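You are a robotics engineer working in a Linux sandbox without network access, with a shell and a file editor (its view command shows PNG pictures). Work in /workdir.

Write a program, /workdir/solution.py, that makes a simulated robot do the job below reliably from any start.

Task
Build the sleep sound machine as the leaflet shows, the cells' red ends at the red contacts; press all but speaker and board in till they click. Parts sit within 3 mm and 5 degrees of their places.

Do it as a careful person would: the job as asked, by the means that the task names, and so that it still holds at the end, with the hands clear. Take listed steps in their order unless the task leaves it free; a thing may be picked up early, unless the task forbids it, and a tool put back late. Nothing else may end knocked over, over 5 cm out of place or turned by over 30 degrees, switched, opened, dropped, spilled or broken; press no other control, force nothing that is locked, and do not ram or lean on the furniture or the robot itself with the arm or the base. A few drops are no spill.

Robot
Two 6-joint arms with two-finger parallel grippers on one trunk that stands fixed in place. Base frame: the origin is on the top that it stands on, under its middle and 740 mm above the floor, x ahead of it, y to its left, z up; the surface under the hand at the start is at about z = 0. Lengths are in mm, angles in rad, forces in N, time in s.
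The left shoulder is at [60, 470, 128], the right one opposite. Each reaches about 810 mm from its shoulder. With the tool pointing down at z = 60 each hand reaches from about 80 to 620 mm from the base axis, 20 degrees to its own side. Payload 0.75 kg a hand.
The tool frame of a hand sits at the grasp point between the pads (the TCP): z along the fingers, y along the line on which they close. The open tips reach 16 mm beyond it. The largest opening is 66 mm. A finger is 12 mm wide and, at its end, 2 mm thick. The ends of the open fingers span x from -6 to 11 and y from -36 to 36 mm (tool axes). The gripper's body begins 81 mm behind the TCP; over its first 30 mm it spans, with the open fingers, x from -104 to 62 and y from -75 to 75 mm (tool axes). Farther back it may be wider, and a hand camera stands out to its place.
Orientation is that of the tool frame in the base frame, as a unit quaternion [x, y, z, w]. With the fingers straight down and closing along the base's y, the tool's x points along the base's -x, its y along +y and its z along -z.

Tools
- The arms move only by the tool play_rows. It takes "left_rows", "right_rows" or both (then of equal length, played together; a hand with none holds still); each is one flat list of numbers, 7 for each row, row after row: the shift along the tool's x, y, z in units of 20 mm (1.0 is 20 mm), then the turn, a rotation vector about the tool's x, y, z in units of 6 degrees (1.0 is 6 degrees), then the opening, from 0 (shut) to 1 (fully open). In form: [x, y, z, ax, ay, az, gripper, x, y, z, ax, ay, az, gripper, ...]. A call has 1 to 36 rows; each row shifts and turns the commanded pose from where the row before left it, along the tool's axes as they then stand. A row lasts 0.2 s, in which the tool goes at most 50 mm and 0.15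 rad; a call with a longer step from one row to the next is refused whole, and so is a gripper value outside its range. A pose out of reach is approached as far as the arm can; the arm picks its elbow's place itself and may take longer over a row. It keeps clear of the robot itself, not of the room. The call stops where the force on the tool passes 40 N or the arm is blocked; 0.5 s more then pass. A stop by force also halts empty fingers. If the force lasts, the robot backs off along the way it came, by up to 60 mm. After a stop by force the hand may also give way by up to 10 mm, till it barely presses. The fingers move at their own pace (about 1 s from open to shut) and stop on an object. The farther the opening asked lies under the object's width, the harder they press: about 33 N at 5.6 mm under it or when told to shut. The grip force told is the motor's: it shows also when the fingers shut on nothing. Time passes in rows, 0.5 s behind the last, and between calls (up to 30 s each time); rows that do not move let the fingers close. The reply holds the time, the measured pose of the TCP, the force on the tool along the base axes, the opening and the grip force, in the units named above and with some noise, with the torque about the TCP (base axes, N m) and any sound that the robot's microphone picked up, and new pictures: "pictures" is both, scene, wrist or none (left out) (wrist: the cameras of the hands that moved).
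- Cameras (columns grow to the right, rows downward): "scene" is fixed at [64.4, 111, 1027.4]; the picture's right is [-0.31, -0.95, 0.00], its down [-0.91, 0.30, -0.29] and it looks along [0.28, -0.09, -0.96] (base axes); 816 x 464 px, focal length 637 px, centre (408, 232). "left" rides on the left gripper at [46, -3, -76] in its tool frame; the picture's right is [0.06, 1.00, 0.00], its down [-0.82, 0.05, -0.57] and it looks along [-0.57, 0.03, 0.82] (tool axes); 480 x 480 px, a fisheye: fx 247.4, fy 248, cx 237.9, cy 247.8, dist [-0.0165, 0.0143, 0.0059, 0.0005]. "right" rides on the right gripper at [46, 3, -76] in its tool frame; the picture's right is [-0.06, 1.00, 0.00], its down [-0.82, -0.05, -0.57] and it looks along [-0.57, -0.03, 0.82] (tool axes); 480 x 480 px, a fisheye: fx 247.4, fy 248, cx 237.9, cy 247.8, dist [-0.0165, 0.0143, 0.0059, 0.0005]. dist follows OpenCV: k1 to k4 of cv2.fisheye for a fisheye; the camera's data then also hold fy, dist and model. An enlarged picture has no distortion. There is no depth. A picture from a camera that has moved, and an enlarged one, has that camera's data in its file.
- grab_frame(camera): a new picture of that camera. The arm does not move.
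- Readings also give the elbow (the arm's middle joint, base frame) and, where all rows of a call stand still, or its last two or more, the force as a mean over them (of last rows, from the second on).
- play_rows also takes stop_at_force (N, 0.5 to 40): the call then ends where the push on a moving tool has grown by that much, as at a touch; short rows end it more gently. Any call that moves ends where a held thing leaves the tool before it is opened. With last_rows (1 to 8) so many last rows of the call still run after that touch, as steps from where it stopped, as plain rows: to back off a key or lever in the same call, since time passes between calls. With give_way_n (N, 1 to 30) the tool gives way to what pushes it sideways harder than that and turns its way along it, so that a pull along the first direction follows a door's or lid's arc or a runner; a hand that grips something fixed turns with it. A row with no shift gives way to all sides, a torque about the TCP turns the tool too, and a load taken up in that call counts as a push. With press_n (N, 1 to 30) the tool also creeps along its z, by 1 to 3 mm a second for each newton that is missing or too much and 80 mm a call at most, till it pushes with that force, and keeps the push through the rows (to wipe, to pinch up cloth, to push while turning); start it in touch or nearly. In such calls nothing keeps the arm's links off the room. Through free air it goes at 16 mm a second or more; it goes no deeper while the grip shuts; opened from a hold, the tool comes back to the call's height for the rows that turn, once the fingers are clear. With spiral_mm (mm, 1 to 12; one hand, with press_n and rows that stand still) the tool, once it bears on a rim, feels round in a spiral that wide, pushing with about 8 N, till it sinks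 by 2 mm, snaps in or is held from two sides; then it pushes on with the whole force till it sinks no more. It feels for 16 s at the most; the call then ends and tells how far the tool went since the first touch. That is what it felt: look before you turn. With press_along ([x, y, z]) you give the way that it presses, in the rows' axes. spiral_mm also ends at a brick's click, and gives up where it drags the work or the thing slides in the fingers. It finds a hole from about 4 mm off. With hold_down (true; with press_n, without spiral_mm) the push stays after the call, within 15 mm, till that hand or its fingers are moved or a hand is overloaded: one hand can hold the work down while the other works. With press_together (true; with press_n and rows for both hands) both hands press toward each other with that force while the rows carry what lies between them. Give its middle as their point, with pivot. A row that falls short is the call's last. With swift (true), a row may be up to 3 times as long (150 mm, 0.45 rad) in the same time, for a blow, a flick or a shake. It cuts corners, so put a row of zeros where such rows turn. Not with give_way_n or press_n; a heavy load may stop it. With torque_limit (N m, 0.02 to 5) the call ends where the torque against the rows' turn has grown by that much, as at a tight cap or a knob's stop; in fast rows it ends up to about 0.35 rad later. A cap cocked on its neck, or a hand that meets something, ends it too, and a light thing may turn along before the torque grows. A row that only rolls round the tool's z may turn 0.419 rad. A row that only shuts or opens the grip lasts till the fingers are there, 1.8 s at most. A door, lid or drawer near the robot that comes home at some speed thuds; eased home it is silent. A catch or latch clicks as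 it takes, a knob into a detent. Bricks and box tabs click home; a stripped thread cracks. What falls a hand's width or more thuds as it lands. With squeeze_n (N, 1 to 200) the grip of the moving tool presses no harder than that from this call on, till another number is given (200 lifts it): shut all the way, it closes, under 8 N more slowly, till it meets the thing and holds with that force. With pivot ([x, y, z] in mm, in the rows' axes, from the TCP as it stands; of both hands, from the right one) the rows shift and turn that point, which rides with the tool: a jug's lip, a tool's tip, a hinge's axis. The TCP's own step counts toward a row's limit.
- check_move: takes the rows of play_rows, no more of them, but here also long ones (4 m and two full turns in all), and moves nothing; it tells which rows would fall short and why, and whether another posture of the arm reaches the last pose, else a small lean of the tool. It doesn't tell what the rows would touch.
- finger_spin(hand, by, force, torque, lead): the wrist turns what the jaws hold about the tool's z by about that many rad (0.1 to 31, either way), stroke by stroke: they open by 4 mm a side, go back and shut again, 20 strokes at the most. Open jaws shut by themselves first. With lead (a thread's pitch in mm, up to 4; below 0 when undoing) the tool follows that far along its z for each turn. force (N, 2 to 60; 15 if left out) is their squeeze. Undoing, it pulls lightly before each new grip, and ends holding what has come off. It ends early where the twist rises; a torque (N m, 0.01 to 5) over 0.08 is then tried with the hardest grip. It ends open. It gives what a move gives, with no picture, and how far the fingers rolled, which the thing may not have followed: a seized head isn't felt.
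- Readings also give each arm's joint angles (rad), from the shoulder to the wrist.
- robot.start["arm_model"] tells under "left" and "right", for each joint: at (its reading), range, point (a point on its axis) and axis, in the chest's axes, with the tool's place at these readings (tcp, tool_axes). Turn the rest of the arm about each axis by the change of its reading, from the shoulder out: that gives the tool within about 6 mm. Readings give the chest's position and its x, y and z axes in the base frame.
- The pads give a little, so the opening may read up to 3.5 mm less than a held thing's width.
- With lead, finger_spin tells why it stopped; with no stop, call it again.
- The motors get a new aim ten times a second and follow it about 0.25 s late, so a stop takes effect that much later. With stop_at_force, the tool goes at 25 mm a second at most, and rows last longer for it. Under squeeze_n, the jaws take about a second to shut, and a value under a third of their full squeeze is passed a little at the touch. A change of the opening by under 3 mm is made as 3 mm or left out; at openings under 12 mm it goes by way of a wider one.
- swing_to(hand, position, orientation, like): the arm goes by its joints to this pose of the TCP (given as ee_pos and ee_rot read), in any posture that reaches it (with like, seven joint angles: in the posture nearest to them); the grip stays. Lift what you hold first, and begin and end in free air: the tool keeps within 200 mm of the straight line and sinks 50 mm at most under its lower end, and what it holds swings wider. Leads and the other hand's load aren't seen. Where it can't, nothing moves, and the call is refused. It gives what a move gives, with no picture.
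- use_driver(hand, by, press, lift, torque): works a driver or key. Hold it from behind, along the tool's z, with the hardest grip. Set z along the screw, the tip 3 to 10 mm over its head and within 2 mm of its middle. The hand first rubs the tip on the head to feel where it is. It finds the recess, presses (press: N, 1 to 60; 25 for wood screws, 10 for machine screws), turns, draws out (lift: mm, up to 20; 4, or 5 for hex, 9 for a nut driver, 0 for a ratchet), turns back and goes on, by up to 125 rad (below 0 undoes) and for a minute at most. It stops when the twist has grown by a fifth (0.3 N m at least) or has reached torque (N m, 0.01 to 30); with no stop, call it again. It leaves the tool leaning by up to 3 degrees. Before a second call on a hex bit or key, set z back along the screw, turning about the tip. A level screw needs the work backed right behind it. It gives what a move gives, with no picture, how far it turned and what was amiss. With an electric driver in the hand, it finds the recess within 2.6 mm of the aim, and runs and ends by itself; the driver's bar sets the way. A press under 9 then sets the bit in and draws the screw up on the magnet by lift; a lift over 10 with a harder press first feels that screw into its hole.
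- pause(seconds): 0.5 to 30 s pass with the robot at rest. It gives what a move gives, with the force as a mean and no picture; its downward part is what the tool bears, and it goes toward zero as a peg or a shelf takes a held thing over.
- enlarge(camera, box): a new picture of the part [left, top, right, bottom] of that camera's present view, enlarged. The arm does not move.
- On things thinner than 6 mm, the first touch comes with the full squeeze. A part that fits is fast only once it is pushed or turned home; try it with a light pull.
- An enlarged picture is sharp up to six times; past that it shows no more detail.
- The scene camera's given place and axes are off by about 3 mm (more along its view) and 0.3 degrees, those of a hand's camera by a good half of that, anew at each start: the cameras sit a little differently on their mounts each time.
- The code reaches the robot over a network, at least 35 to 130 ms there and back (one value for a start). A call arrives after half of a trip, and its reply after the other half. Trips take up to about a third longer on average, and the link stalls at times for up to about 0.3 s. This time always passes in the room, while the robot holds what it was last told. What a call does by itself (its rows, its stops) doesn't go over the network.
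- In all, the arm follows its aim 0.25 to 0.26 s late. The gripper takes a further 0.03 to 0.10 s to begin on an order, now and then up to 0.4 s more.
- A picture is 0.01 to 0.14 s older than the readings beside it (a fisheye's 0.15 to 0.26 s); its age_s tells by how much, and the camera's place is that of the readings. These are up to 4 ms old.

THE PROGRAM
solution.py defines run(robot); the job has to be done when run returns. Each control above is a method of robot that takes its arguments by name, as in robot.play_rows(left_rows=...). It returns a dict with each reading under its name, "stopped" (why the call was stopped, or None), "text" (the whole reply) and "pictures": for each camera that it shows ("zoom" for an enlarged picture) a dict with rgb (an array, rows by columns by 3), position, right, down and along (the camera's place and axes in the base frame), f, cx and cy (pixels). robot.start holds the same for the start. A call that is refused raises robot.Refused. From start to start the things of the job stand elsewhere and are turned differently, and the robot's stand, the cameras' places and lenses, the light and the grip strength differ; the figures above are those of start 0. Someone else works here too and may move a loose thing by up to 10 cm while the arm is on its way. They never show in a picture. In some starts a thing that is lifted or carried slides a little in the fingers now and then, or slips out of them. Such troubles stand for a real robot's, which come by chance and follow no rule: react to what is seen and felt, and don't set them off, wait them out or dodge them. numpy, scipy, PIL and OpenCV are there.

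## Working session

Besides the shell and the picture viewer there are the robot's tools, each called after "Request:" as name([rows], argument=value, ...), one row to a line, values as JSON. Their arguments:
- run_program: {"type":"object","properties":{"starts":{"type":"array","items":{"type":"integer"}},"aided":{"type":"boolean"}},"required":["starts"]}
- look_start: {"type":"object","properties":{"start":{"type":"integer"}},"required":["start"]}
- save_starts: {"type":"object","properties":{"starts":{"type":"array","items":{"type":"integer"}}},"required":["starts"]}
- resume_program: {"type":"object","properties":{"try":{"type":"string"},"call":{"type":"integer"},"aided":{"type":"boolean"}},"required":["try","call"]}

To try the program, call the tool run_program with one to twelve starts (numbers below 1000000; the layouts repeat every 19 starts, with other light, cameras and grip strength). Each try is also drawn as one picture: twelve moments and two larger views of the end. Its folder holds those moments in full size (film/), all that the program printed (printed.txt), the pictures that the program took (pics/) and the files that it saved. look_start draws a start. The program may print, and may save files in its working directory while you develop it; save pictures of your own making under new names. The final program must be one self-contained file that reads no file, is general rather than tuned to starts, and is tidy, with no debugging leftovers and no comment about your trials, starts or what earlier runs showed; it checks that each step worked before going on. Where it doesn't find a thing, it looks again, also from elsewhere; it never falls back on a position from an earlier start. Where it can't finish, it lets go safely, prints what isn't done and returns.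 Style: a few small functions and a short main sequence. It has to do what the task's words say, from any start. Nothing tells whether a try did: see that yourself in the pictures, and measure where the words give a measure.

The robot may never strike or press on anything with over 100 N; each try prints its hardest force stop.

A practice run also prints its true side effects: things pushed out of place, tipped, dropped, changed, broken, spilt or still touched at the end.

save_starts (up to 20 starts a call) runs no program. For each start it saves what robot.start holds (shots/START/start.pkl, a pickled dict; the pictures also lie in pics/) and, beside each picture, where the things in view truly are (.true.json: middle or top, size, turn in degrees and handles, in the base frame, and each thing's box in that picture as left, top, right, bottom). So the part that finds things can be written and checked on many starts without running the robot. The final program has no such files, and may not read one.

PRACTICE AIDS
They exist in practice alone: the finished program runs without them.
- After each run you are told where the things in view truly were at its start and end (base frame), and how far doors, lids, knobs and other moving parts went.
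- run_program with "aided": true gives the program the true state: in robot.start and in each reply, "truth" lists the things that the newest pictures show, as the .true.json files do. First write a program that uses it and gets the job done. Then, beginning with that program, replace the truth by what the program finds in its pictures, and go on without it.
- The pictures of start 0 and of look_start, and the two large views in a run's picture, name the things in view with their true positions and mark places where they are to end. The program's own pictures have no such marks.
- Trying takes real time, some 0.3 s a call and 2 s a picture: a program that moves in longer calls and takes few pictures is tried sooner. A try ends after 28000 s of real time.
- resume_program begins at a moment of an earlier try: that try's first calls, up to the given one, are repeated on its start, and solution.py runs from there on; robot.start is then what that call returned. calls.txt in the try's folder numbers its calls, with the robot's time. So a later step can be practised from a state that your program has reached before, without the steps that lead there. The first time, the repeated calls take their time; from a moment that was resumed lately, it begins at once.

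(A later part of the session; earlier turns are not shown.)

```bash
cd /workdir && grep -v 'look.* cal ' runs/014_start14/log.txt | awk '/settle/{gsub(/ +/," ");printf "%s",$0; s=1; next} {if(s)print ""; s=0; print}' | sed 's/ settle //g' | cut -c1-200 | head -150
```

```text
cal [ 0.04 -0.01  2.37  0.05 -3.02] [ 0.04 -0.67  1.9 ] [0.01 0.15 0.08] [326.12  22.61] -89.5 rms [0.94 0.44 0.49 0.47 0.6  0.36 1.61 0.4 ]
cal [ 0.05 -0.02  2.36  0.05 -3.03] [ 0.03 -0.68  1.89] [0.01 0.16 0.08] [326.15  22.64] -89.5 rms [0.97 0.45 0.5  0.5  0.65 0.37 1.32 0.4 ]
cal [ 0.06 -0.03  2.36  0.06 -3.02] [ 0.01 -0.62  1.84] [0.01 0.16 0.09] [326.15  22.62] -89.5 rms [0.93 0.44 0.45 0.49 0.64 0.37 0.76 0.4 ]
cal [-0.31  0.13  2.71  1.75 -4.43] [ 0.24 -0.34 -0.09] [-0.09 -0.14 -0.08] [319.77  10.85] -91.2 rms [0.65 0.41 0.52 0.78 0.58 0.87 0.94 0.46]
cal [-0.31  0.13  2.71  1.76 -4.43] [ 0.24 -0.35 -0.09] [-0.1  -0.14 -0.08] [319.78  10.84] -91.2 rms [0.67 0.39 0.54 0.8  0.6  0.88 0.95 0.48]
cal [-0.31  0.13  2.71  1.76 -4.43] [ 0.24 -0.35 -0.09] [-0.1  -0.14 -0.08] [319.77  10.85] -91.2 rms [0.65 0.38 0.53 0.79 0.6  0.84 0.92 0.46]
===== 0 cell call 34
PLAN cell 10.2 (180, 24, 0) [0, 0]
  look 16 cell q 1.03 n 334 [-0.67 -8.86  4.04  0.27  0.05  4.01]
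  look 17 cell q 0.89 n 293 [-0.01 -0.14  0.3   0.   -0.01 -0.02]
at [246.59 335.6   11.69   0.04   0.04 -83.28]
[-0.64 2.57 -3.28][-0.29 0.08 0.64]
grasp err [0.45 1.27 0.73]
width 12.8 33.6
  look 18 held cell q 0.59 n 243 [-0.76 -0.25  0.02 -0.43 -2.89 -0.17]
held [ 0.39  0.23 -0.74  0.19  2.88 -0.4 ]
view (np.float64(-56.6474358974359), -35, 0)
  look 19 held cell q 0.62 n 233 [ 1.39  0.08  0.01  1.   -2.13  0.28]
held [-0.44 -0.05  1.27 -0.38  2.13  0.92]
  look 20 base q 0.90 n 634 [ 0.21 -0.1   0.1   0.2   0.09  0.15]
  look 21 base q 0.86 n 636 [ 0.07  0.06  0.15  0.11 -0.03  0.01]
[-1.98 0. -6.03][2.43 0.05 2.62][1.05 0.2 1.4 ][0.36 0.01 0.59]
down [ 1.72  0.87  4.48  0.18 -0.39 -0.11] [-0.5  1.8  7.9]
push 10 [ 1.61  0.64  4.29  0.1  -0.32 -0.13] [ 2.3 -3.2  6.5]
push 14 [ 0.79 -0.54  1.8  -0.17 -0.07 -0.09] [ 2.8 -3.9  8.2]
   [57] heard: snap
push 18 [ 0.29 -0.87  0.71 -0.25  0.   -0.1 ] [ 6.  -9.  10.6]
rest [-0.57 -1.44  0.09 -0.46  0.32  0.03]
  look 22 base q 0.87 n 1083 [-0.69 -0.62 -0.25 -0.21 -0.   -0.05]
  look 23 cell q 0.51 n 333 [ 0.22  0.09  0.39  0.67 -1.05  0.08]
SEATED cell [ 0.39  0.09 -0.22 -0.01 -1.05 -0.67] 1
TRUTH [([332.0, 17.0, 17.0], -90.0, 0, [0.0, 34.0]), ([345.0, -11.0, 17.0], -90.0, 2, [10.0, 25.0]), ([299.0, 347.0, 11.0], 97.0, 0, [4.0, 18.0])]
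===== 1 cell call 63
PLAN cell 0.2 (180, 0, 0) [0, 0]
  look 24 cell q 0.77 n 334 [-0.18  9.21 -5.19  0.39 -0.53  0.02]
  look 25 cell q 0.52 n 334 [-0.11 -0.42  0.41 -0.22 -0.3  -0.01]
at [290.86 341.18  11.29   0.7   -0.62  96.84]
[ 0. 1.65 -3.73][-0.17 0.96 -0.07][ 0.04 0.39 -0.77]
grasp err [ 0.3  -0.09 -0.41]
width 12.8 33.2
  look 26 held cell q 0.55 n 238 [-2.04 -0.13  0.68 -0.2  -2.13 -0.07]
held [ 0.64  0.13 -2.04 -0.01  2.13 -0.2 ]
view (np.float64(-58.0), 0, 40)
  look 27 held cell q 0.63 n 242 [ 2.31  0.14  0.42 -0.32  1.38  0.04]
held [ 0.49 -0.13  2.27 -0.02 -1.38 -0.32]
  look 28 base q 0.85 n 541 [-0.01 -0.69  0.24 -0.2  -0.01  0.01]
  look 29 base q 0.85 n 548 [ 0.05  0.03  0.13 -0.06 -0.01 -0.01]
[-0.77 2.21 -6.62][ 0.96 -0.3 5.55][ 0.7 -2.26 2.09][-1.27 1.25 -4.75]
down [ 0.33  0.38  2.88 -0.01 -0.53 -0.01] [ 0.1 -2.4  5.3]
push 10 [ 0.23  0.29  2.57 -0.01 -0.53 -0.  ] [-0.6  1.7  7.1]
   [86] heard: snap
push 14 [-0.07 -0.1   0.57 -0.01 -0.52 -0.07] [ 3.6 -5.5 10.2]
rest [-0.52 -0.38  0.59 -0.19 -0.21 -0.16]
  look 30 base q 0.93 n 994 [-1.21 -0.32 -0.36  0.09 -0.04  0.31]
  look 31 cell q 0.55 n 319 [-1.77 -0.55 -0.92  0.5   1.08  0.26]
SEATED cell [-0.92 -0.55  1.77  0.    1.08 -0.5 ] 1
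TRUTH [([331.0, 19.0, 17.0], -90.0, 0, [0.0, 34.0]), ([344.0, -9.0, 17.0], -90.0, 2, [10.0, 25.0]), ([318.0, -9.0, 17.0], -91.0, 1, [10.0, 24.0])]
===== 2 speaker call 92
PLAN speaker 0.0 (0, 0, 0) [45, 30]
  look 32 speaker q 1.20 n 663 [ -4.87 -11.01   0.48   0.12   0.     5.98]
  look 33 speaker q 1.02 n 668 [-0.03  0.23  0.12 -0.05 -0.13  0.91]
at [279.5  234.52   4.6    0.03  -0.14 -38.  ]
[-1.28 0.16 -4.55][-0.43 0.29 -0.95]
grasp err [0.46 0.98 0.53]
width 43.5 32.8
  look 34 held speaker q 1.00 n 544 [ 1.15  0.44  1.21  0.24  0.09 -0.22]
held [-1.2   0.32 -1.21 -0.24  0.09  0.  ]
view (np.float64(-44.014201024545365), -70, 0)
  look 35 held speaker q 1.00 n 542 [-0.01  0.04 -0.07  0.27  0.03 -0.09]
held [-0.   -0.08  0.07 -0.27  0.02  0.  ]
  look 36 base q 0.85 n 694 [-0.04 -0.01  0.14  0.16  0.07  0.04]
  look 37 base q 0.85 n 692 [ 0.    0.03  0.11  0.02 -0.01  0.  ]
[ 0.38 -0.33 -6.92][-0.47 0.77 -0.43][ 0.01 -0.54 1.56][ 0.31 -0.93 1.84]
down [ 0.05  0.53  1.15  0.23 -0.16  0.35] [ 0.2 -0.8  1.6]
push 6 [-0.57 -0.24  0.17  0.13 -0.1   0.72] [ 0.7 -1.5  1.5]
rest [-2.29 -1.09  0.04 -0.18  0.32  0.85]
  look 38 base q 0.85 n 966 [-1.66 -0.54  0.01  0.43 -0.28  0.49]
  look 39 speaker q 1.15 n 671 [-0.09 -0.33  0.54 -0.27  0.21  0.95]
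SEATED speaker [-0.09 -0.33  0.54 -0.27  0.21 -0.  ] 0
TRUTH [([331.0, 20.0, 17.0], -90.0, 0, [0.0, 34.0]), ([330.0, 70.0, 25.0], -104.0, 0, [10.0, 40.0])]
===== 3 board call 119
PLAN board 5.9 (0, 0, 0) [0, 0]
  look 40 board q 0.09 n 864 [ 2.   21.55 -6.68  1.63 -0.49 -1.03]
  look 41 board q 0.09 n 751 [-0.18  1.17 -0.73 -0.58 -0.63 -0.48]
at [ 398.93  267.38    6.22   -1.46   -1.73 -169.52]
[ 2.31 -2.05 -7.41][-0.26 0.57 0.27]
grasp err [-0.08  0.31 -0.13]
width 0.0 25.7
  look 42 held board q 0.08 n 335 [-1.81 -0.14 -0.3  -0.01  0.29  1.4 ]
held [ 1.54 -0.32  0.26  0.01  0.3  -1.4 ]
view (np.float64(-46.0), 0, -80)
  look 43 held board q 0.02 n 337 [-0.05 -0.11  0.04  0.06 -0.77  0.26]
held [ 0.07 -0.15  0.06 -0.08 -0.77 -0.27]
  look 44 base q 0.85 n 714 [-0.32 -0.27 -0.19  0.09 -0.23 -0.18]
  look 45 base q 0.82 n 726 [ 0.07  0.01  0.13  0.02 -0.03 -0.01]
[ 0.24 -1.03 -8.48][-0.21 -0.14 -0.77]
down [ 0.67  0.73  0.58 -0.01 -0.29  0.53] [ 0.7 -0.7  3.6]
push 6 [-2.59 -0.77 -3.   -0.43  0.43  0.7 ] [-0.3  1.  -0.4]
rest [-4.83 -1.62 -3.1  -0.53  1.01  1.02]
  look 46 base q 0.51 n 1030 [0.17 0.1  0.08 0.07 0.06 0.17]
  look 47 board q 0.12 n 861 [-2.95  1.86  1.73 -1.71  0.97  0.03]
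SEATED board [-2.95  1.86  1.73 -1.71  0.97  0.03] 0
TRUTH [([331.0, 20.0, 17.0], -90.0, 0, [0.0, 34.0]), ([369.0, 246.0, 18.0], -167.0, 0, [4.0, 32.0])]
===== 4 cover call 144
PLAN cover 2.9 (0, 8, 0) [0, 0]
  look 48 cover q 0.95 n 519 [-5.85 -4.3  -0.78  0.04  0.08  1.38]
  look 49 cover q 0.84 n 482 [ 0.13  0.45  0.21  0.06 -0.06  0.03]
at [ 376.88 -226.84    3.43    0.09   -0.07  -95.59]
[-0.87 -0.75 -4.87][-1.31 -1.18 0.25][0.76 0.24 1.74]
grasp err [-0.8  -0.6  -1.82]
width 57.1 32.4
  look 50 held cover q 0.76 n 365 [0.19 0.02 0.59 0.29 0.25 0.06]
held [-0.22 -0.11 -0.63 -0.28  0.26 -0.1 ]
view (np.float64(-34.984562561796054), -70, -80)
  look 51 held cover q 0.66 n 365 [ 0.01 -0.   -0.16  0.   -0.07  0.09]
held [-0.01 -0.    0.16  0.01 -0.06 -0.09]
  look 52 base q 0.20 n 552 [-0.15 -0.26 -0.18 -0.19  0.2  -0.47]
  look 53 base q 0.21 n 559 [-0.04 -0.11  0.11 -0.16  0.09 -0.06]
[-0.32 -1.49 -4.89][-0.88 0.41 1.4 ][0.02 1.41 3.09][1.15 0.12 0.3 ][ 0.22 -1. -2.08][ 0.11 -0.71 -1.19][ 0.19 -0.2 1.51][0.59 0.69 2.1 ]
down [-0.67  0.85  2.11  0.56  0.21 -0.07] [-0.1  1.2  2.4]
push 10 [-0.61  0.49  0.89  0.64  0.12 -0.08] [1.1 1.2 6.8]
push 14 [-0.53  0.42  0.35  0.88  0.02 -0.1 ] [ 4.8  7.3 13. ]
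   [173] heard: snap
push 18 [-0.52  0.22  0.13  1.05  0.02  0.04] [ 6.3  8.1 16.9]
rest [-0.26  0.26  0.21  1.11 -0.07 -0.21]
  look 54 base q 0.84 n 612 [-0.48  0.21  0.08  0.59  0.13 -0.14]
  look 55 cover q 0.93 n 548 [-0.01  0.04 -0.05  0.1   0.    0.01]
SEATED cover [-0.01  0.04 -0.05  0.1   0.    0.01] 1
TRUTH [([330.0, 21.0, 17.0], -90.0, 0, [0.0, 34.0]), ([330.0, 21.0, 27.0], -90.0, 1, [6.0, 49.0])]
===== 5 grille call 179
PLAN grille 6.7 (0, 16, 0) [150, 315]
  look 56 grille q 0.55 n 592 [ 0.88  6.57  0.28  0.01 -0.07 -0.  ]
  look 57 grille q 0.53 n 592 [ 0.17 -0.27 -0.23  0.    0.    0.  ]
at [ 279.59 -161.37    4.04    0.04   -0.06   53.  ]
[ 0.3 -2.6 -4.54][ 1.49 -0.78 -0.64][-0.03 0.18 -0.54]
grasp err [-0.19  0.36 -1.94]
width 44.9 33.0
  look 58 held grille q 0.49 n 502 [ 0.74  0.16  0.54  0.65 -2.04  0.42]
held [-0.16  0.01 -0.59 -0.64 -2.04 -0.15]
view (np.float64(-49.0), -70, 0)
  look 59 held grille q 0.63 n 497 [-0.29 -0.03  0.32 -0.25  1.95 -0.18]
held [-0.01  0.02 -0.34  0.24  1.95  0.04]
  look 60 base q 0.90 n 481 [-0.04  0.09 -0.09  0.03  0.05  0.07]
  look 61 base q 0.87 n 481 [ 0.08 -0.03  0.05  0.01  0.01  0.01]
[ 1.07 -0.97 -6.74][ 1.3 -0.41 1.24][ 0.7 -0.52 -0.06][-0.39 -0.95 -1.26]
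down [-0.85  1.2   2.13  0.84  0.24 -0.2 ] [0.9 1.6 5.6]
push 10 [-0.03  1.07  1.42  1.22 -0.3  -0.9 ] [-1.4 -6.3  6.4]
push 14 [ 0.17  1.07  1.35  1.68 -0.59 -1.18] [2.  2.  9.8]
push 18 [ 0.41  0.94  1.37  2.08 -1.04 -1.45] [ 1.3 -0.1 12.3]
push 22 [ 0.8   0.88  1.21  2.63 -1.31 -1.68] [ 4.4  8.3 17.7]
```

```bash
cd /workdir; ls; wc -l *.py
```

```text
__pycache__
ba.py
base.py
core.py
dev.py
harness.py
job.py
kin.py
lay.py
models.py
mont.py
p.py
pics
refine.py
runs
shots
show.py
solution.py
start0
t1.py
t2.py
t3.py
t4.py
t5.py
t6.py
t7.py
v.py
vis.py
   48 ba.py
   36 base.py
  125 core.py
   35 dev.py
   28 harness.py
   84 job.py
   31 kin.py
   15 lay.py
   17 models.py
   16 mont.py
   10 p.py
   35 refine.py
   18 show.py
   29 solution.py
   18 t1.py
   18 t2.py
   14 t3.py
   52 t4.py
   20 t5.py
   28 t6.py
   16 t7.py
   12 v.py
  135 vis.py
  840 total
```

```bash
cd /workdir; cat kin.py vis.py models.py
```

```text
import numpy as np
from scipy.spatial.transform import Rotation as Rot
def rot(v): return Rot.from_rotvec(v).as_matrix()
def rvec(R): return Rot.from_matrix(R).as_rotvec()
def Rx(a): c,s=np.cos(a),np.sin(a); return np.array([[1,0,0],[0,c,-s],[0,s,c]])
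def Ry(a): c,s=np.cos(a),np.sin(a); return np.array([[c,0,s],[0,1,0],[-s,0,c]])
def Rz(a): c,s=np.cos(a),np.sin(a); return np.array([[c,-s,0],[s,c,0],[0,0,1]])
def frame(R=np.eye(3),p=(0,0,0)):
    T=np.eye(4);T[:3,:3]=R;T[:3,3]=p;return T
SIDE={'left':1,'right':-1}
def fk(h,q,L=(59.55,300,300,199.65),full=False):
    s=SIDE[h];p=np.array([60,470.*s,128])
    R=Rz(-s*q[0]);ax=[np.array([0,0,-s*1.])];pt=[p]
    ax.append(R[:,1]);pt.append(p);R=R@Ry(q[1]);p=p+R@[L[0],0,L[1]]
    ax.append(R[:,1]);pt.append(p);R=R@Ry(q[2]);p=p+R@[0,0,L[2]]
    ax.append(-s*R[:,2]);pt.append(p);R=R@Rz(-s*q[3])
    ax.append(R[:,1]);pt.append(p);R=R@Ry(q[4])
    ax.append(-s*R[:,2]);pt.append(p);R=R@Rz(-s*q[5])
    T=frame(R,p+R[:,2]*L[3])
    return (T,np.array(ax),np.array(pt)) if full else T
def joints(r,h): return np.array(r[h+'_joint angles'])[[0,1,3,4,5,6]]
def tcp(r,h): return frame(Rot.from_quat(r[h+'_ee_rot']).as_matrix(),r[h+'_ee_pos'])
def ik(h,T,L=(59.55,300,300,199.65)):
    s=SIDE[h];w=T[:3,3]-L[3]*T[:3,2]-[60,470*s,128]
    q0=-s*np.arctan2(w[1],w[0]);r=np.hypot(w[0],w[1]);d=np.linalg.norm(w);a=np.hypot(L[0],L[1])
    up=np.arctan2(r,w[2])-np.arccos(np.clip((a*a+d*d-L[2]**2)/(2*a*d),-1,1))
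    fore=np.arctan2(r-a*np.sin(up),w[2]-a*np.cos(up));q1=up-np.arctan2(L[0],L[1])
    M=(Rz(-s*q0)@Ry(fore)).T@T[:3,:3]
    return np.array([q0,q1,fore-q1,-s*np.arctan2(M[1,2],M[0,2]),np.arccos(np.clip(M[2,2],-1,1)),-s*np.arctan2(M[2,1],-M[2,0])])
def inv(T): return frame(T[:3,:3].T,-T[:3,:3].T@T[:3,3])
def down(yaw,pitch=0): return Rz(np.radians(yaw))@np.diag([-1.,1,-1])@Ry(np.radians(pitch))
import numpy as np,cv2
from kin import *
NONE,DARK,RED,GREEN,PURPLE,METAL,CREAM,BLUE,TEAL,ORANGE,HOLE,PALE=range(12)
TINT=np.array([[0,0,0],[-1,-1,-1],[1.2,-.6,-.6],[-.9,.9,0],[.2,-.9,.7],[0,0,0],[.25,0,-.25],[-.6,-.2,.2],[-.9,.45,.45],[1.1,0,-1.1],[-1,-1,-1],[-.2,0,.2]])
def app(T,P): return np.asarray(P,float)@T[:3,:3].T+T[:3,3]
def campose(c): return frame(np.c_[c['right'],c['down'],c['along']],c['position'])
def pix(c,P):
    x,y,z=P[...,0],P[...,1],P[...,2]
    if c.get('model')=='fisheye':
        r=np.hypot(x,y)+1e-9;t=np.arctan2(r,z);k=c['dist'];s=t*(1+k[0]*t**2+k[1]*t**4+k[2]*t**6+k[3]*t**8)/r
    else: s=1/np.maximum(z,1.)
    return np.stack([c['cx']+c['f']*s*x,c['cy']+c.get('fy',c['f'])*s*y],-1)-0.5
def outline(s,step):
    x,y,a,b,r=s[:5];out=[]
    for k,(sx,sy) in enumerate([(1,1),(-1,1),(-1,-1),(1,-1)]):
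        n=int(np.ceil(r*np.pi/2/step)) if r>0.6 else 0
        if abs(a-r)+abs(b-r)<.01: n=max(n,3)
        for t in (np.arange(n)+.5)/max(n,1)*np.pi/2+k*np.pi/2: out.append((sx,sy,np.cos(t),np.sin(t)))
        L=2*((a if k%2==0 else b)-r);n=int(round(L/step)) if L>0.5 else 0
        for t in (np.arange(n)+.5)/max(n,1)*2-1: out.append([(-t,1,0,1),(-1,-t,-1,0),(t,-1,0,-1),(1,t,1,0)][k])
    return np.array(out).reshape(-1,4)
AROUND=np.array([[np.cos(t),np.sin(t)] for t in (np.arange(180)+.5)*np.pi/90])
def rim(s): return s[:2]+np.sign(AROUND)*(s[2:4]-s[4])+s[4]*AROUND
def samples(S,eye,step):
    """rows: solid, tx,ty,nx,ny,zf, vertical"""
    out=[]
    for i,s in enumerate(S):
        o=outline(s,step);f=((eye[:2]-s[:2]-o[:,:2]*(s[2:4]-s[4])-s[4]*o[:,2:])*o[:,2:]).sum(1)
        rims=[(1,1,(f+s[8]+eye[2]-s[6]>0 if s[8] else f>0)|(eye[2]>s[6]))]
        if s[6]>s[5]: rims.append((0,0,(f>0)|(eye[2]<s[5])))
        if s[8]: rims.append((1,0,(f>0)|(f+s[8]+eye[2]-s[6]>0)))
        if s[9]: rims=[(1,1,(f+s[8]+eye[2]-s[6]>0)^(eye[2]>s[6])),rims[1],(1,0,(f>0)^(f+s[8]+eye[2]-s[6]>0))]
        for zf,top,seen in rims:
            k=o[seen];out.append(np.c_[np.full(len(k),i),k,np.tile([zf,0,top],(len(k),1))])
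        n=int(abs(s[6]-s[5]-s[8])/step)
        if n:
            f=((rim(s)-eye[:2])*AROUND).sum(1)
            for j in np.nonzero(f*np.roll(f,1)<0)[0]:
                out.append(np.array([[i,*np.sign(AROUND[j]),*AROUND[j],z,1,0] for z in (np.arange(n)+.5)/n]))
    return np.vstack(out)
def points(S,E):
    s=S[E[:,0].astype(int)]
    P=np.c_[s[:,:2]+E[:,1:3]*(s[:,2:4]-s[:,4:5])+(s[:,4:5]-s[:,8:9]*E[:,7:8])*E[:,3:5],s[:,5]+E[:,5]*(s[:,6]-s[:,8]-s[:,5])+s[:,8]*E[:,7]]
    D=np.where(E[:,6:7]>0,[[0,0,1.]],np.c_[-E[:,4],E[:,3],0*E[:,3]])
    return P,D
def paint(c,S,T):
    eye=inv(T)[:3,3];order=np.lexsort((-np.linalg.norm(S[:,:2]-eye[:2],axis=1),S[:,6]>S[:,5],np.round(S[:,5]*(1 if eye[2]>S[:,5].mean() else -1))))
    im=np.zeros(c['rgb'].shape[:2],np.uint8)
    for k,i in enumerate(order):
        s=S[i];o=rim(s)[::4];P=np.vstack([np.c_[o-k*AROUND[::4],0*o[:,0]+z] for z,k in((s[5],0),(s[6]-s[8],0),(s[6],s[8]))])
        cv2.fillConvexPoly(im,cv2.convexHull(np.round(np.clip(pix(c,app(T,P)),-5e3,5e3)*16).astype(np.int32)),k+1,shift=4)
    return im,order
def feat(c):
    if 'noise' not in c:
        F=c['feat']=cv2.GaussianBlur(c['rgb'].astype(np.float32),(0,0),0.6);B=cv2.blur(F,(1,7))
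        c['noise']=max(.5,np.median(np.linalg.norm(B[:,2:]-B[:,:-2],axis=2)))
    return c['feat']
def grab(F,U): return cv2.remap(F,U.reshape(len(U),-1,2).astype(np.float32),None,cv2.INTER_LINEAR,borderMode=cv2.BORDER_REPLICATE).reshape(U.shape[:-1]+(-1,))
def respond(g,m):
    a=np.linalg.norm(m,axis=-1);mag=np.linalg.norm(g,axis=-1);s=(g*m).sum(-1)/np.maximum(a,1e-6)
    return np.where(a>0,np.maximum(s,0),mag)
def peaks(c,u,n,m,w):
    o=np.arange(-w-1.5,w+1.6,0.5);t=np.c_[-n[:,1],n[:,0]]
    U=u[:,None,None]+o[None,:,None,None]*n[:,None,None]+np.arange(-3,3.1,1.5)[None,None,:,None]*t[:,None,None]
    p=grab(feat(c),U).mean(2);g=np.linalg.norm(p[:,4:]-p[:,:-4],axis=2);o=o[3:-3]
    lg=np.log((p[:,4:]+8)/(p[:,:-4]+8))[:,1:-1];a,b,cc=g[:,:-2],g[:,1:-1],g[:,2:]
    agree=respond(lg,m[:,None])/(np.linalg.norm(lg,axis=2)+1e-9);r=b*np.minimum(1,agree*2.5)
    r=((b>=cc)&(b>a))*r*r/(r*r+(4*c['noise'])**2)*(1+.5*np.minimum(r/(30*c['noise']),1))
    d=o+0.25*np.clip((a-cc)/np.minimum(a-2*b+cc,-1e-9),-1,1);k=np.argsort(-r,axis=1)[:,:6]
    return np.take_along_axis(d,k,1),np.take_along_axis(r,k,1)
def search(c,u,n,m,w):
    d,r=peaks(c,u,n,m,w);k=(r*np.exp(-.5*(d/(.6*w))**2)).argmax(1);i=np.arange(len(u));return d[i,k],r[i,k]*.3
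def normals(c,T,P,D):
    u=pix(c,app(T,P));t=pix(c,app(T,P+0.1*D))-u;t/=np.linalg.norm(t,axis=1,keepdims=True)+1e-9
    return u,np.c_[t[:,1],-t[:,0]]
def visible(c,S,T,step,occ=None):
    E=samples(S,inv(T)[:3,3],step);u,n=normals(c,T,*points(S,E));H,W=c['rgb'].shape[:2]
    ok=(u>4).all(1)&(u<[W-5,H-5]).all(1);E,u,n=E[ok],u[ok],n[ok]
    im,order=paint(c,S,T);rank=np.argsort(order)+1
    at=lambda im,u:im[np.round(u[:,1]).astype(int),np.round(u[:,0]).astype(int)]
    a,b=at(im,u+1.6*n),at(im,u-1.6*n);own=rank[E[:,0].astype(int)]
    ok=(a<=own)&(b<=own);mat=np.r_[0,S[order,7]].astype(int)
    if occ is not None: ok&=at(occ,u)==0
    return E[ok],(TINT[mat[a]]-TINT[mat[b]])[ok]
def delta(x): return frame(rot(x[3:]),x[:3])
RNG=np.random.default_rng(0)
def solve(J,d,r,K,x0,X,sigmas,gain):
    grid=np.arange(-60,61)*max(np.abs(d).max()+3,6)/60;i=np.arange(len(J));JJ=(J[:,:,None]*J[:,None]).reshape(len(J),-1)
    for s in sigmas:
        like=r[:,None]*np.exp(-.5*((grid[None,:,None]-d[:,None])/s)**2);Wt=like.max(2);Dt=np.take_along_axis(d,like.argmax(2),1)
        for _ in range(3):
            k=np.clip(np.round(X@J.T/(grid[1]-grid[0])).astype(int)+60,0,120);W=Wt[i,k]*gain/s**2
            X=np.linalg.solve((W@JJ).reshape(-1,6,6)+K,((W*Dt[i,k])@J-K@x0)[...,None])[...,0]
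        hit=(r*np.exp(-.5*(((X@J.T)[...,None]-d)/s)**2)).max(2)
        keep=np.argsort(-(gain*hit.sum(1)-.5*(((X+x0)@K)*(X+x0)).sum(1)))[:max(1,len(X)//2)];X=X[keep]
    return X[0],hit[keep[0]],(W[keep[0]]@JJ).reshape(6,6)
def fit(c,S,T,prior,step=2,occ=None,starts=120):
    K=np.diag(1/np.square(prior)) if np.ndim(prior)==1 else np.linalg.inv(prior);T0=T
    for rnd in range(3):
        E,m=visible(c,S,T,step,occ);P,D=points(S,E);u,n=normals(c,T,P,D)
        J=np.stack([((pix(c,app(T@delta(e*1e-4),P))-u)*n).sum(1)/1e-4 for e in np.eye(6)],1)
        Dl=inv(T0)@T;x0=np.r_[Dl[:3,3],rvec(Dl[:3,:3])];X=np.zeros((1,6));w=4
        if rnd==0:
            X=RNG.multivariate_normal(np.zeros(6),np.linalg.inv(K),starts);X[0]=0;w=int(np.clip(2.5*np.percentile((X@J.T).std(0),80),5,30))
        d,r=peaks(c,u,n,m,w)
        x,hit,H=solve(J,d,r,K,x0,X,(w/5+1,w/12+1,1.2,.8) if rnd==0 else (1.5,.8) if rnd==1 else (.8,.6),.5)
        T=T@delta(x)
    return T,dict(E=E,hit=hit,q=hit.mean(),H=H,n=len(hit))
def shift(c,S,T,rad,step=3,occ=None,yaws=(0,)):
    F=cv2.GaussianBlur(np.log(feat(c)+8),(0,0),2);G=np.dstack([cv2.Sobel(F,-1,1,0),cv2.Sobel(F,-1,0,1)])/8
    o=np.stack(np.meshgrid(*[np.arange(-rad,rad+1,3.)]*2),-1).reshape(-1,2);best=(-1,)
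    for y in yaws:
        Ty=T@frame(Rz(np.radians(y)));E,m=visible(c,S,Ty,step,occ);k=m.any(1)|(m.any(1).mean()<.3);P,D=points(S,E[k]);u,n=normals(c,Ty,P,D)
        g=grab(G,u[None]+o[:,None]);s=np.minimum(respond(g[...,:3]*n[:,:1]+g[...,3:]*n[:,1:],m[k]),0.15).mean(1)
        if s.max()>best[0]: best=(s.max(),o[s.argmax()],Ty,P)
    _,b,T,P=best;p=app(T,P.mean(0));p2=p+np.r_[b*p[2]/c['f'],0]
    return frame(rot(np.cross(p/np.linalg.norm(p),p2/np.linalg.norm(p2))))@T
def box(x,y,a,b,z0,z1,m,r=0,c=0,soft=0): return [x,y,a,b,r,z0,z1,m,c,soft]
def cyl(x,y,r,z0,z1,m,c=0,soft=0): return [x,y,r,r,r,z0,z1,m,c,soft]
def draw(c,S,T,sc=2,step=1,im=None,col=(255,255,0),occ=None):
    from show import bright
    if im is None: im=cv2.resize(bright(c['rgb']),None,fx=sc,fy=sc,interpolation=cv2.INTER_CUBIC)
    E,m=visible(c,S,T,step,occ)
    for u,k in zip(pix(c,app(T,points(S,E)[0])),m.any(1)): cv2.circle(im,tuple(np.round((u+.5)*sc-.5).astype(int)),0 if sc<2 else 1,col if k else (0,200,255),-1)
    return im
def ortho(c,T,z,a,b,k=6):
    from show import bright
    X,Y=np.meshgrid(np.arange(-a,a,1/k),np.arange(b,-b,-1/k));U=pix(c,app(T,np.stack([X,Y,0*X+z],-1)))
    im=cv2.remap(bright(c['rgb']),U.astype(np.float32),None,cv2.INTER_CUBIC)
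    for x in range(-int(a//10)*10,int(a),10):
        cv2.putText(im,str(x),(int((x+a)*k)+1,10),0,.35,(0,0,255))
        for y in range(-int(b//10)*10,int(b),10): cv2.circle(im,(int((x+a)*k),int((b-y)*k)),1,(0,0,255),-1)
    return im
def truepose(t,z=None):
    return frame(Rz(np.radians(t['yaw'])),[*t['centre'][:2],t['foot_top_z'][0] if z is None else z])
from vis import *
A=lambda *s:np.array(s,float)
PM=(-1,1)
CHASSIS=A(box(0,0,80,29,0,5.56,DARK,9),box(0,0,76.6,25.6,5.56,9.65,DARK,5.8,1.2,1),cyl(-50,0,16,9.65,21,DARK),cyl(-50,0,13.9,21,21,DARK),
 *[cyl(x,17*s,4,9.65,26,DARK) for x in(-12,68) for s in PM],*[cyl(x,-17,2,26,31.5,DARK) for x in(-12,68)],
 *[box(x,y*s,2.8,1.34,9.65,16.7,DARK) for x in(9,47) for y in(4,22) for s in PM],
 *[b for s in PM for b in(box(55.9,13*s,1.5,5,9.65,22.3,RED),box(.55,13*s,1.45,5,9.65,22.3,DARK),box(38.9,13*s,3.95,.96,9.65,9.65,RED),box(38.9,13*s,.96,3.95,9.65,9.65,RED))])
COVER=A(box(0,0,79.9,28.9,0,37.4,METAL,9,1.84,1),cyl(-50,0,22.55,37.4,40.8,METAL),cyl(-50,0,19.15,40.8,40.8,METAL),cyl(-7,0,3.5,37.4,37.4,HOLE),*[cyl(x,-10,4.6,37.4,37.4,HOLE) for x in(20,56)],box(38,15,14,5.5,37.4,37.4,HOLE))
def lying(S): return S
CELL=A(cyl(0,0,6.9,-25,12.15,PURPLE),cyl(0,0,6.9,12.15,23.95,RED))
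SPEAKER=A(cyl(0,0,22.5,20.7,29.7,METAL),cyl(0,0,20.35,29.7,29.7,DARK))
BOARD=A(box(0,0,46,23,0,0,GREEN),*[cyl(40*s,-17,2.4,0,0,METAL) for s in PM],box(-35,0,3.9,3.9,0,7,DARK),cyl(-35,0,2,7,22.6,METAL),
 *[b for x in(-8,28) for b in(box(x,-10,5.9,5.9,0,7,METAL),cyl(x,-10,3,7,26.4,METAL))],box(10,15,13.4,4.95,0,8,DARK,3.7),box(-20,12,6,4,0,1.5,DARK),cyl(32,8,3,0,8.3,DARK))
GRILLE=A(cyl(0,0,23.5,5.7,15,METAL,2.3))
BUTTON=A(cyl(0,0,7,0,13,ORANGE,1))
KNOB=A(cyl(0,0,10.87,0,15.85,DARK,.92))
CARTRIDGE=A(box(0,0,13.05,4.7,8,37,TEAL,1.7,1))
```

```bash
cd /workdir; cat core.py
```

```text
from models import *
from scipy.optimize import least_squares
np.set_printoptions(suppress=True,precision=2,linewidth=200)
DEG=np.pi/180
def vec(T): return np.r_[T[:3,3],rvec(T[:3,:3])]
def at(x=0,y=0,z=0): return frame(p=(x,y,z))
def flat(x,y,yaw,z=0): return frame(Rz(yaw),(x,y,z))
def yaw_of(T): return np.arctan2(T[1,0],T[0,0])
def show(T): return vec(T)*[1,1,1,57.3,57.3,57.3]
def over(v): return np.maximum(v,0)
def mount(h):
    s=SIDE[h];r=np.array([.0603*s,.9982,0]);a=np.array([-.5736,.0346*s,.8184]);r/=np.linalg.norm(r);a-=r*(a@r);a/=np.linalg.norm(a)
    return frame(np.c_[r,np.cross(a,r),a],[46.3,-2.75*s,-75.6])
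def trace(*a,**k): pass
def corners(S,m=0):
    return np.array([[*(p+m*n),z] for s in S for p,n in zip(rim(s)[7::15],AROUND[7::15]) for z in s[5:7]])
def hand_points(g):
    fingers=[[x,y*(g/2+t*k),z] for z,t,xs in((16,2,(-2.7,9.3)),(4,6.5,(-4.5,12)),(-10,12,(-6,15))) for x in xs for y in PM for k in(0,1)]
    return np.array(fingers+[[x,y*(g/2+25),-40] for x in(-14,22) for y in PM]+[[x,y,z] for x in(-104,-60,-20,20,62) for y in(-75,-38,0,38,75) for z in(-81,-111)])
def spread(F,sigmas):
    R,p=F[:3,:3],F[:3,3];Ad=np.block([[R,np.cross(p,R.T).T],[0*R,R]])*sigmas
    return Ad@Ad.T
STIFFNESS=np.array([400,380,200,80,80,80])*1e3
class Arm:
    def __init__(s,robot,h):
        s.robot,s.h,s.r=robot,h,robot.start;s.cmd=tcp(s.r,h);s.g=66.;s.cal=np.zeros(12);s.lens=s.r['pictures'][h];s.clicks=0;s.shoulder=np.array([60,470*SIDE[h],128])
    def true(s,T,cal=None): return fk(s.h,ik(s.h,T)+(s.cal if cal is None else cal)[:6])
    def read(s,T): return fk(s.h,ik(s.h,T)-s.cal[:6])
    def mount(s,cal=None): return mount(s.h)@delta((s.cal if cal is None else cal)[6:12])
    def pose(s): return s.true(tcp(s.r,s.h))
    def aim(s): return s.true(s.cmd)
    def width(s): return s.r[s.h+'_gripper_width']
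    def force(s): return np.array(s.r[s.h+'_ft_force'])
    def play(s,path,**k):
        for i in range(0,len(path),36):
            rows=[]
            for T in map(s.read,path[i:i+36]):
                rows+=[*vec(inv(s.cmd)@T)/([20]*3+[6*DEG]*3),s.g/66];s.cmd=T
            s.r=s.robot.play_rows(**{s.h+'_rows':[float(x) for x in rows]},**k);s.clicks+='snap' in s.r['text'] or 'click' in s.r['text']
            if s.r['stopped'] or 'out of reach' in s.r['text']:
                print('STOP',s.r['stopped']);s.cmd=tcp(s.r,s.h);return False
        return True
    def grip(s,g,**k): s.g=min(g,66);return s.play([s.aim()],**k)
    def line(s,T,step=10,start=None):
        A=s.aim() if start is None else start;v=rvec(A[:3,:3].T@T[:3,:3]);d=T[:3,3]-A[:3,3];n=int(max(np.linalg.norm(d)/step,np.linalg.norm(v)/.1))+1
        return [frame(A[:3,:3]@rot(v*t),A[:3,3]+d*t) for t in np.arange(1,n+1)/n]
    def move(s,T,step=10): return s.play(s.line(T,step)+[T])
    def sweep(s,A,B):
        qa,qb=ik(s.h,A),ik(s.h,B);pa,pb=[np.array([np.hypot(*T[:2,3]),np.arctan2(T[1,3],T[0,3]),T[2,3]]) for T in(A,B)];path=[A]
        for t in np.linspace(0,1,201)[1:]:
            r,a,z=pa+(pb-pa)*t;T=s.within(frame(fk(s.h,qa+(qb-qa)*t)[:3,:3],(r*np.cos(a),r*np.sin(a),z)));d=vec(inv(path[-1])@T)
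            if t==1 or np.linalg.norm(d[:3])>30 or np.linalg.norm(d[3:])>.11: path.append(T)
        return path[1:]
    def within(s,T):
        w=T[:3,3]-199.65*T[:3,2]-s.shoulder;k=min(1,np.sqrt(596**2-w[2]**2)/np.hypot(*w[:2]))
        return at(*w[:2]*(k-1))@T
    def travel(s,T,height=105):
        A=s.aim();A1,T1=[s.within(at(z=max(0,height-X[2,3]))@X) for X in(A,T)]
        return s.play(s.line(A1,15)+s.sweep(A1,T1)+s.line(T,12,T1)+[T])
    def descend(s,T,up,back):
        U=at(*up*back)@T;return s.play(s.line(U,8)+[U]+s.line(T,2,U))
    def settle(s,T,up,tol=.4,tries=4,fix=np.zeros(3)):
        for i in range(tries):
            s.descend(at(*fix)@T,up,12);e=T[:3,3]-s.pose()[:3,3];fix=fix+e*(.7 if i else 1)
            trace('settle',e=e)
            if np.hypot(*e[:2])<tol and abs(e[2])<1.5: break
        return fix
    def push(s,F):
        q=ik(s.h,s.pose());T,ax,pt=fk(s.h,q,full=True)
        return s.play(s.line(fk(s.h,q+np.cross(ax,T[:3,3]-pt)@[0,0,-F]/STIFFNESS),3))
    def zoom(s,P):
        C=s.pose()@s.mount();p=app(inv(C),P);n=p[:,:2]/np.maximum(p[:,2:],1);lo,hi=np.clip(n.min(0),-1.3,1.1),np.clip(n.max(0),-1.1,1.3);m,w=(lo+hi)/2,max(.16,(hi-lo).max()/2)
        u=pix(s.lens,np.array([[[m[0]+x*w,m[1]+y*w,1] for x in PM] for y in PM]));box=np.clip([u[:,0,0].max(),u[0,:,1].max(),u[:,1,0].min(),u[1,:,1].min()],0,480)
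        return s.robot.enlarge(camera=s.h,box=[int(v) for v in box])['pictures']['zoom'],C
    def hidden(s,c,things=()):
        im=np.zeros(c['rgb'].shape[:2],np.uint8);g=s.width()/2;M=inv(s.mount())
        for y in PM:
            P=np.array([[9.5,g-.3,16.5],[-3,g-.3,16.5],[9.5,g+3,16.5],[-14,g-.3,-50],[22,g-.3,-40],[22,g+30,-40],[-14,g+30,-40]])*[1,y,1]
            cv2.fillConvexPoly(im,cv2.convexHull(np.clip(pix(c,app(M,P)),-5e3,5e3).astype(np.int32)),1)
        for S,T in things: im|=cv2.dilate(paint(c,S,M@T)[0],np.ones((7,7),np.uint8))
        return im
    def look(s,S,T,prior,margin=6,search=0,yaws=(0,),name='',hide=()):
        c,C=s.zoom(app(T,corners(S,margin)));occ=s.hidden(c,[(S2,inv(s.pose())@T2) for S2,T2 in hide]);X=X0=inv(C)@T;step=max(.5,np.ptp(corners(S),axis=0).max()/90)
        if search: X=shift(c,S,X,min(search*c['f']/X[2,3],120),step*1.5,occ,yaws);X=slide(X0,X,C)
        X,f=fit(c,S,X,prior,step,occ);f.update(X=X,read=tcp(s.r,s.h),c=c,occ=occ)
        trace('look',arm=s,name=name,c=c,S=S,X=X,X0=X0,occ=occ,f=f,prior=prior,C=C)
        return C@X,f
    def viewpoint(s,p,dist,spin,side=0,lean=0,obstacles=()):
        d=p-s.shoulder;poses=[]
        for a in range(-30,60,5):
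            R=Rz(np.arctan2(d[1],d[0]))@Ry(np.pi-a*DEG)@Rx(side*DEG)@Rz(spin*DEG);T=frame(R,p-R@(mount(s.h)[:3,3]+dist*np.array([-.15,0,.99])))
            poses.append((s.cost(T,66,obstacles)+abs(a-lean)*.2+over(70-T[2,3]),a,T))
        return min(poses)[2]
    def cost(s,T,g,obstacles=()):
        q=ik(s.h,T);reach=np.linalg.norm(T[:3,3]-199.65*T[:3,2]-s.shoulder);P=app(T,hand_points(g))
        elbow=-300*np.sin(q[1])*abs(np.sin(q[0]))+50*abs(np.cos(q[0]))+25*abs(np.sin(q[0]))
        c=.15*over(reach-560)+10*over(reach-592)+.3*over(elbow-70)+2*over(elbow-105)+1e3*(over(np.abs(q[[3,5]])-2.75).sum()+over(q[4]-2.05)+over(.35-q[4])+over(q[2]-2.9))
        c+=.2*over(P[:,0].max()-460)+3*over(110-np.hypot(P[:,0],P[:,1]).min())+5*over(25-P[24:,2].min())
        for S,X in obstacles:
            d=np.abs(app(inv(X),P)[:,None]-np.c_[S[:,:2],(S[:,5]+S[:,6])/2])-np.c_[S[:,2:4]-S[:,4:5],(S[:,6]-S[:,5])/2]
            gap=np.maximum(np.linalg.norm(over(d[...,:2]),axis=2)-S[:,4],d[...,2]).min();c+=over(4-gap)**2
        return c
def slide(X0,X,C):
    """the pose that X0 takes when moved level to lie along X's line of sight"""
    W0,W=C@X0,C@X;d=W[:3,3]-C[:3,3];v=rvec(W[:3,:3]@W0[:3,:3].T);v=rvec(W0[:3,:3].T@rot(np.cross(d/np.linalg.norm(d),(W0[:3,3]-C[:3,3])/np.linalg.norm(W0[:3,3]-C[:3,3])))@W[:3,:3])
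    return inv(C)@frame(W0[:3,:3]@Rz(v[2]),C[:3,3]+d*(W0[2,3]-C[2,3])/d[2])
CAL_PRIOR=np.array([1e-5,.005,.005,.05,.05,.07,1.5,1.5,3,.003,.003,.003])
def calibrate(arm,T):
    s=SIDE[arm.h];seen=[];x=np.r_[arm.cal,T[:2,3],yaw_of(T)];floor=np.diag(np.square([.2,.2,.2,.002,.002,.001]))
    def expected(x,f): return inv(arm.true(f['read'],x)@arm.mount(x))@flat(*x[12:])
    def solve(x):
        W=[np.linalg.inv(np.linalg.cholesky(np.linalg.inv(f['H']+np.eye(6)*1e-3)*4+floor)) for f in seen]
        return least_squares(lambda x:np.concatenate([w@vec(inv(expected(x,f))@f['X']) for f,w in zip(seen,W)]+[x[:12]/CAL_PRIOR]),x,x_scale=np.r_[CAL_PRIOR,1,1,.01],loss='soft_l1')
    for k,(dist,spin,side,lean) in enumerate([(210,60,0,15),(180,130,-20,10),(170,70,20,35),(160,0,-25,10),(170,-70,-10,40),(160,-130,15,0),(150,-20,20,10),(160,110,10,-10)]):
        arm.travel(arm.viewpoint(T[:3,3]+[0,0,12],dist,-spin*s,side*s,lean),80)
        u=1 if k<2 else .6 if k<3 else .3
        W,f=arm.look(CHASSIS,T,np.array([4,4,6,.05,.05,.05])*u,margin=25*u,search=25*u,yaws=np.arange(-6,7,3)*u,name='cal');seen.append(f)
        sol=solve(x);x=sol.x;arm.cal=x[:12];T=flat(*x[12:])
    for k in(1,.5):
        print('cal',x[1:6]/DEG,x[6:9],x[9:12]/DEG,x[12:14],'%.1f'%(x[14]/DEG),'rms',np.sqrt((sol.fun[:-12].reshape(-1,6)**2).mean(1)))
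        for f in seen: f['X'],g=fit(f['c'],CHASSIS,expected(x,f),np.array([1,1,1,.01,.01,.01])*k,1.5,f['occ'],40);f.update(g)
        sol=solve(x);x=sol.x;arm.cal=x[:12]
    print('cal',x[1:6]/DEG,x[6:9],x[9:12]/DEG,x[12:14],'%.1f'%(x[14]/DEG),'rms',np.sqrt((sol.fun[:-12].reshape(-1,6)**2).mean(1)))
    return flat(*x[12:])
def park(arm): arm.travel(frame(down(0),[340,430*SIDE[arm.h],200]))
```

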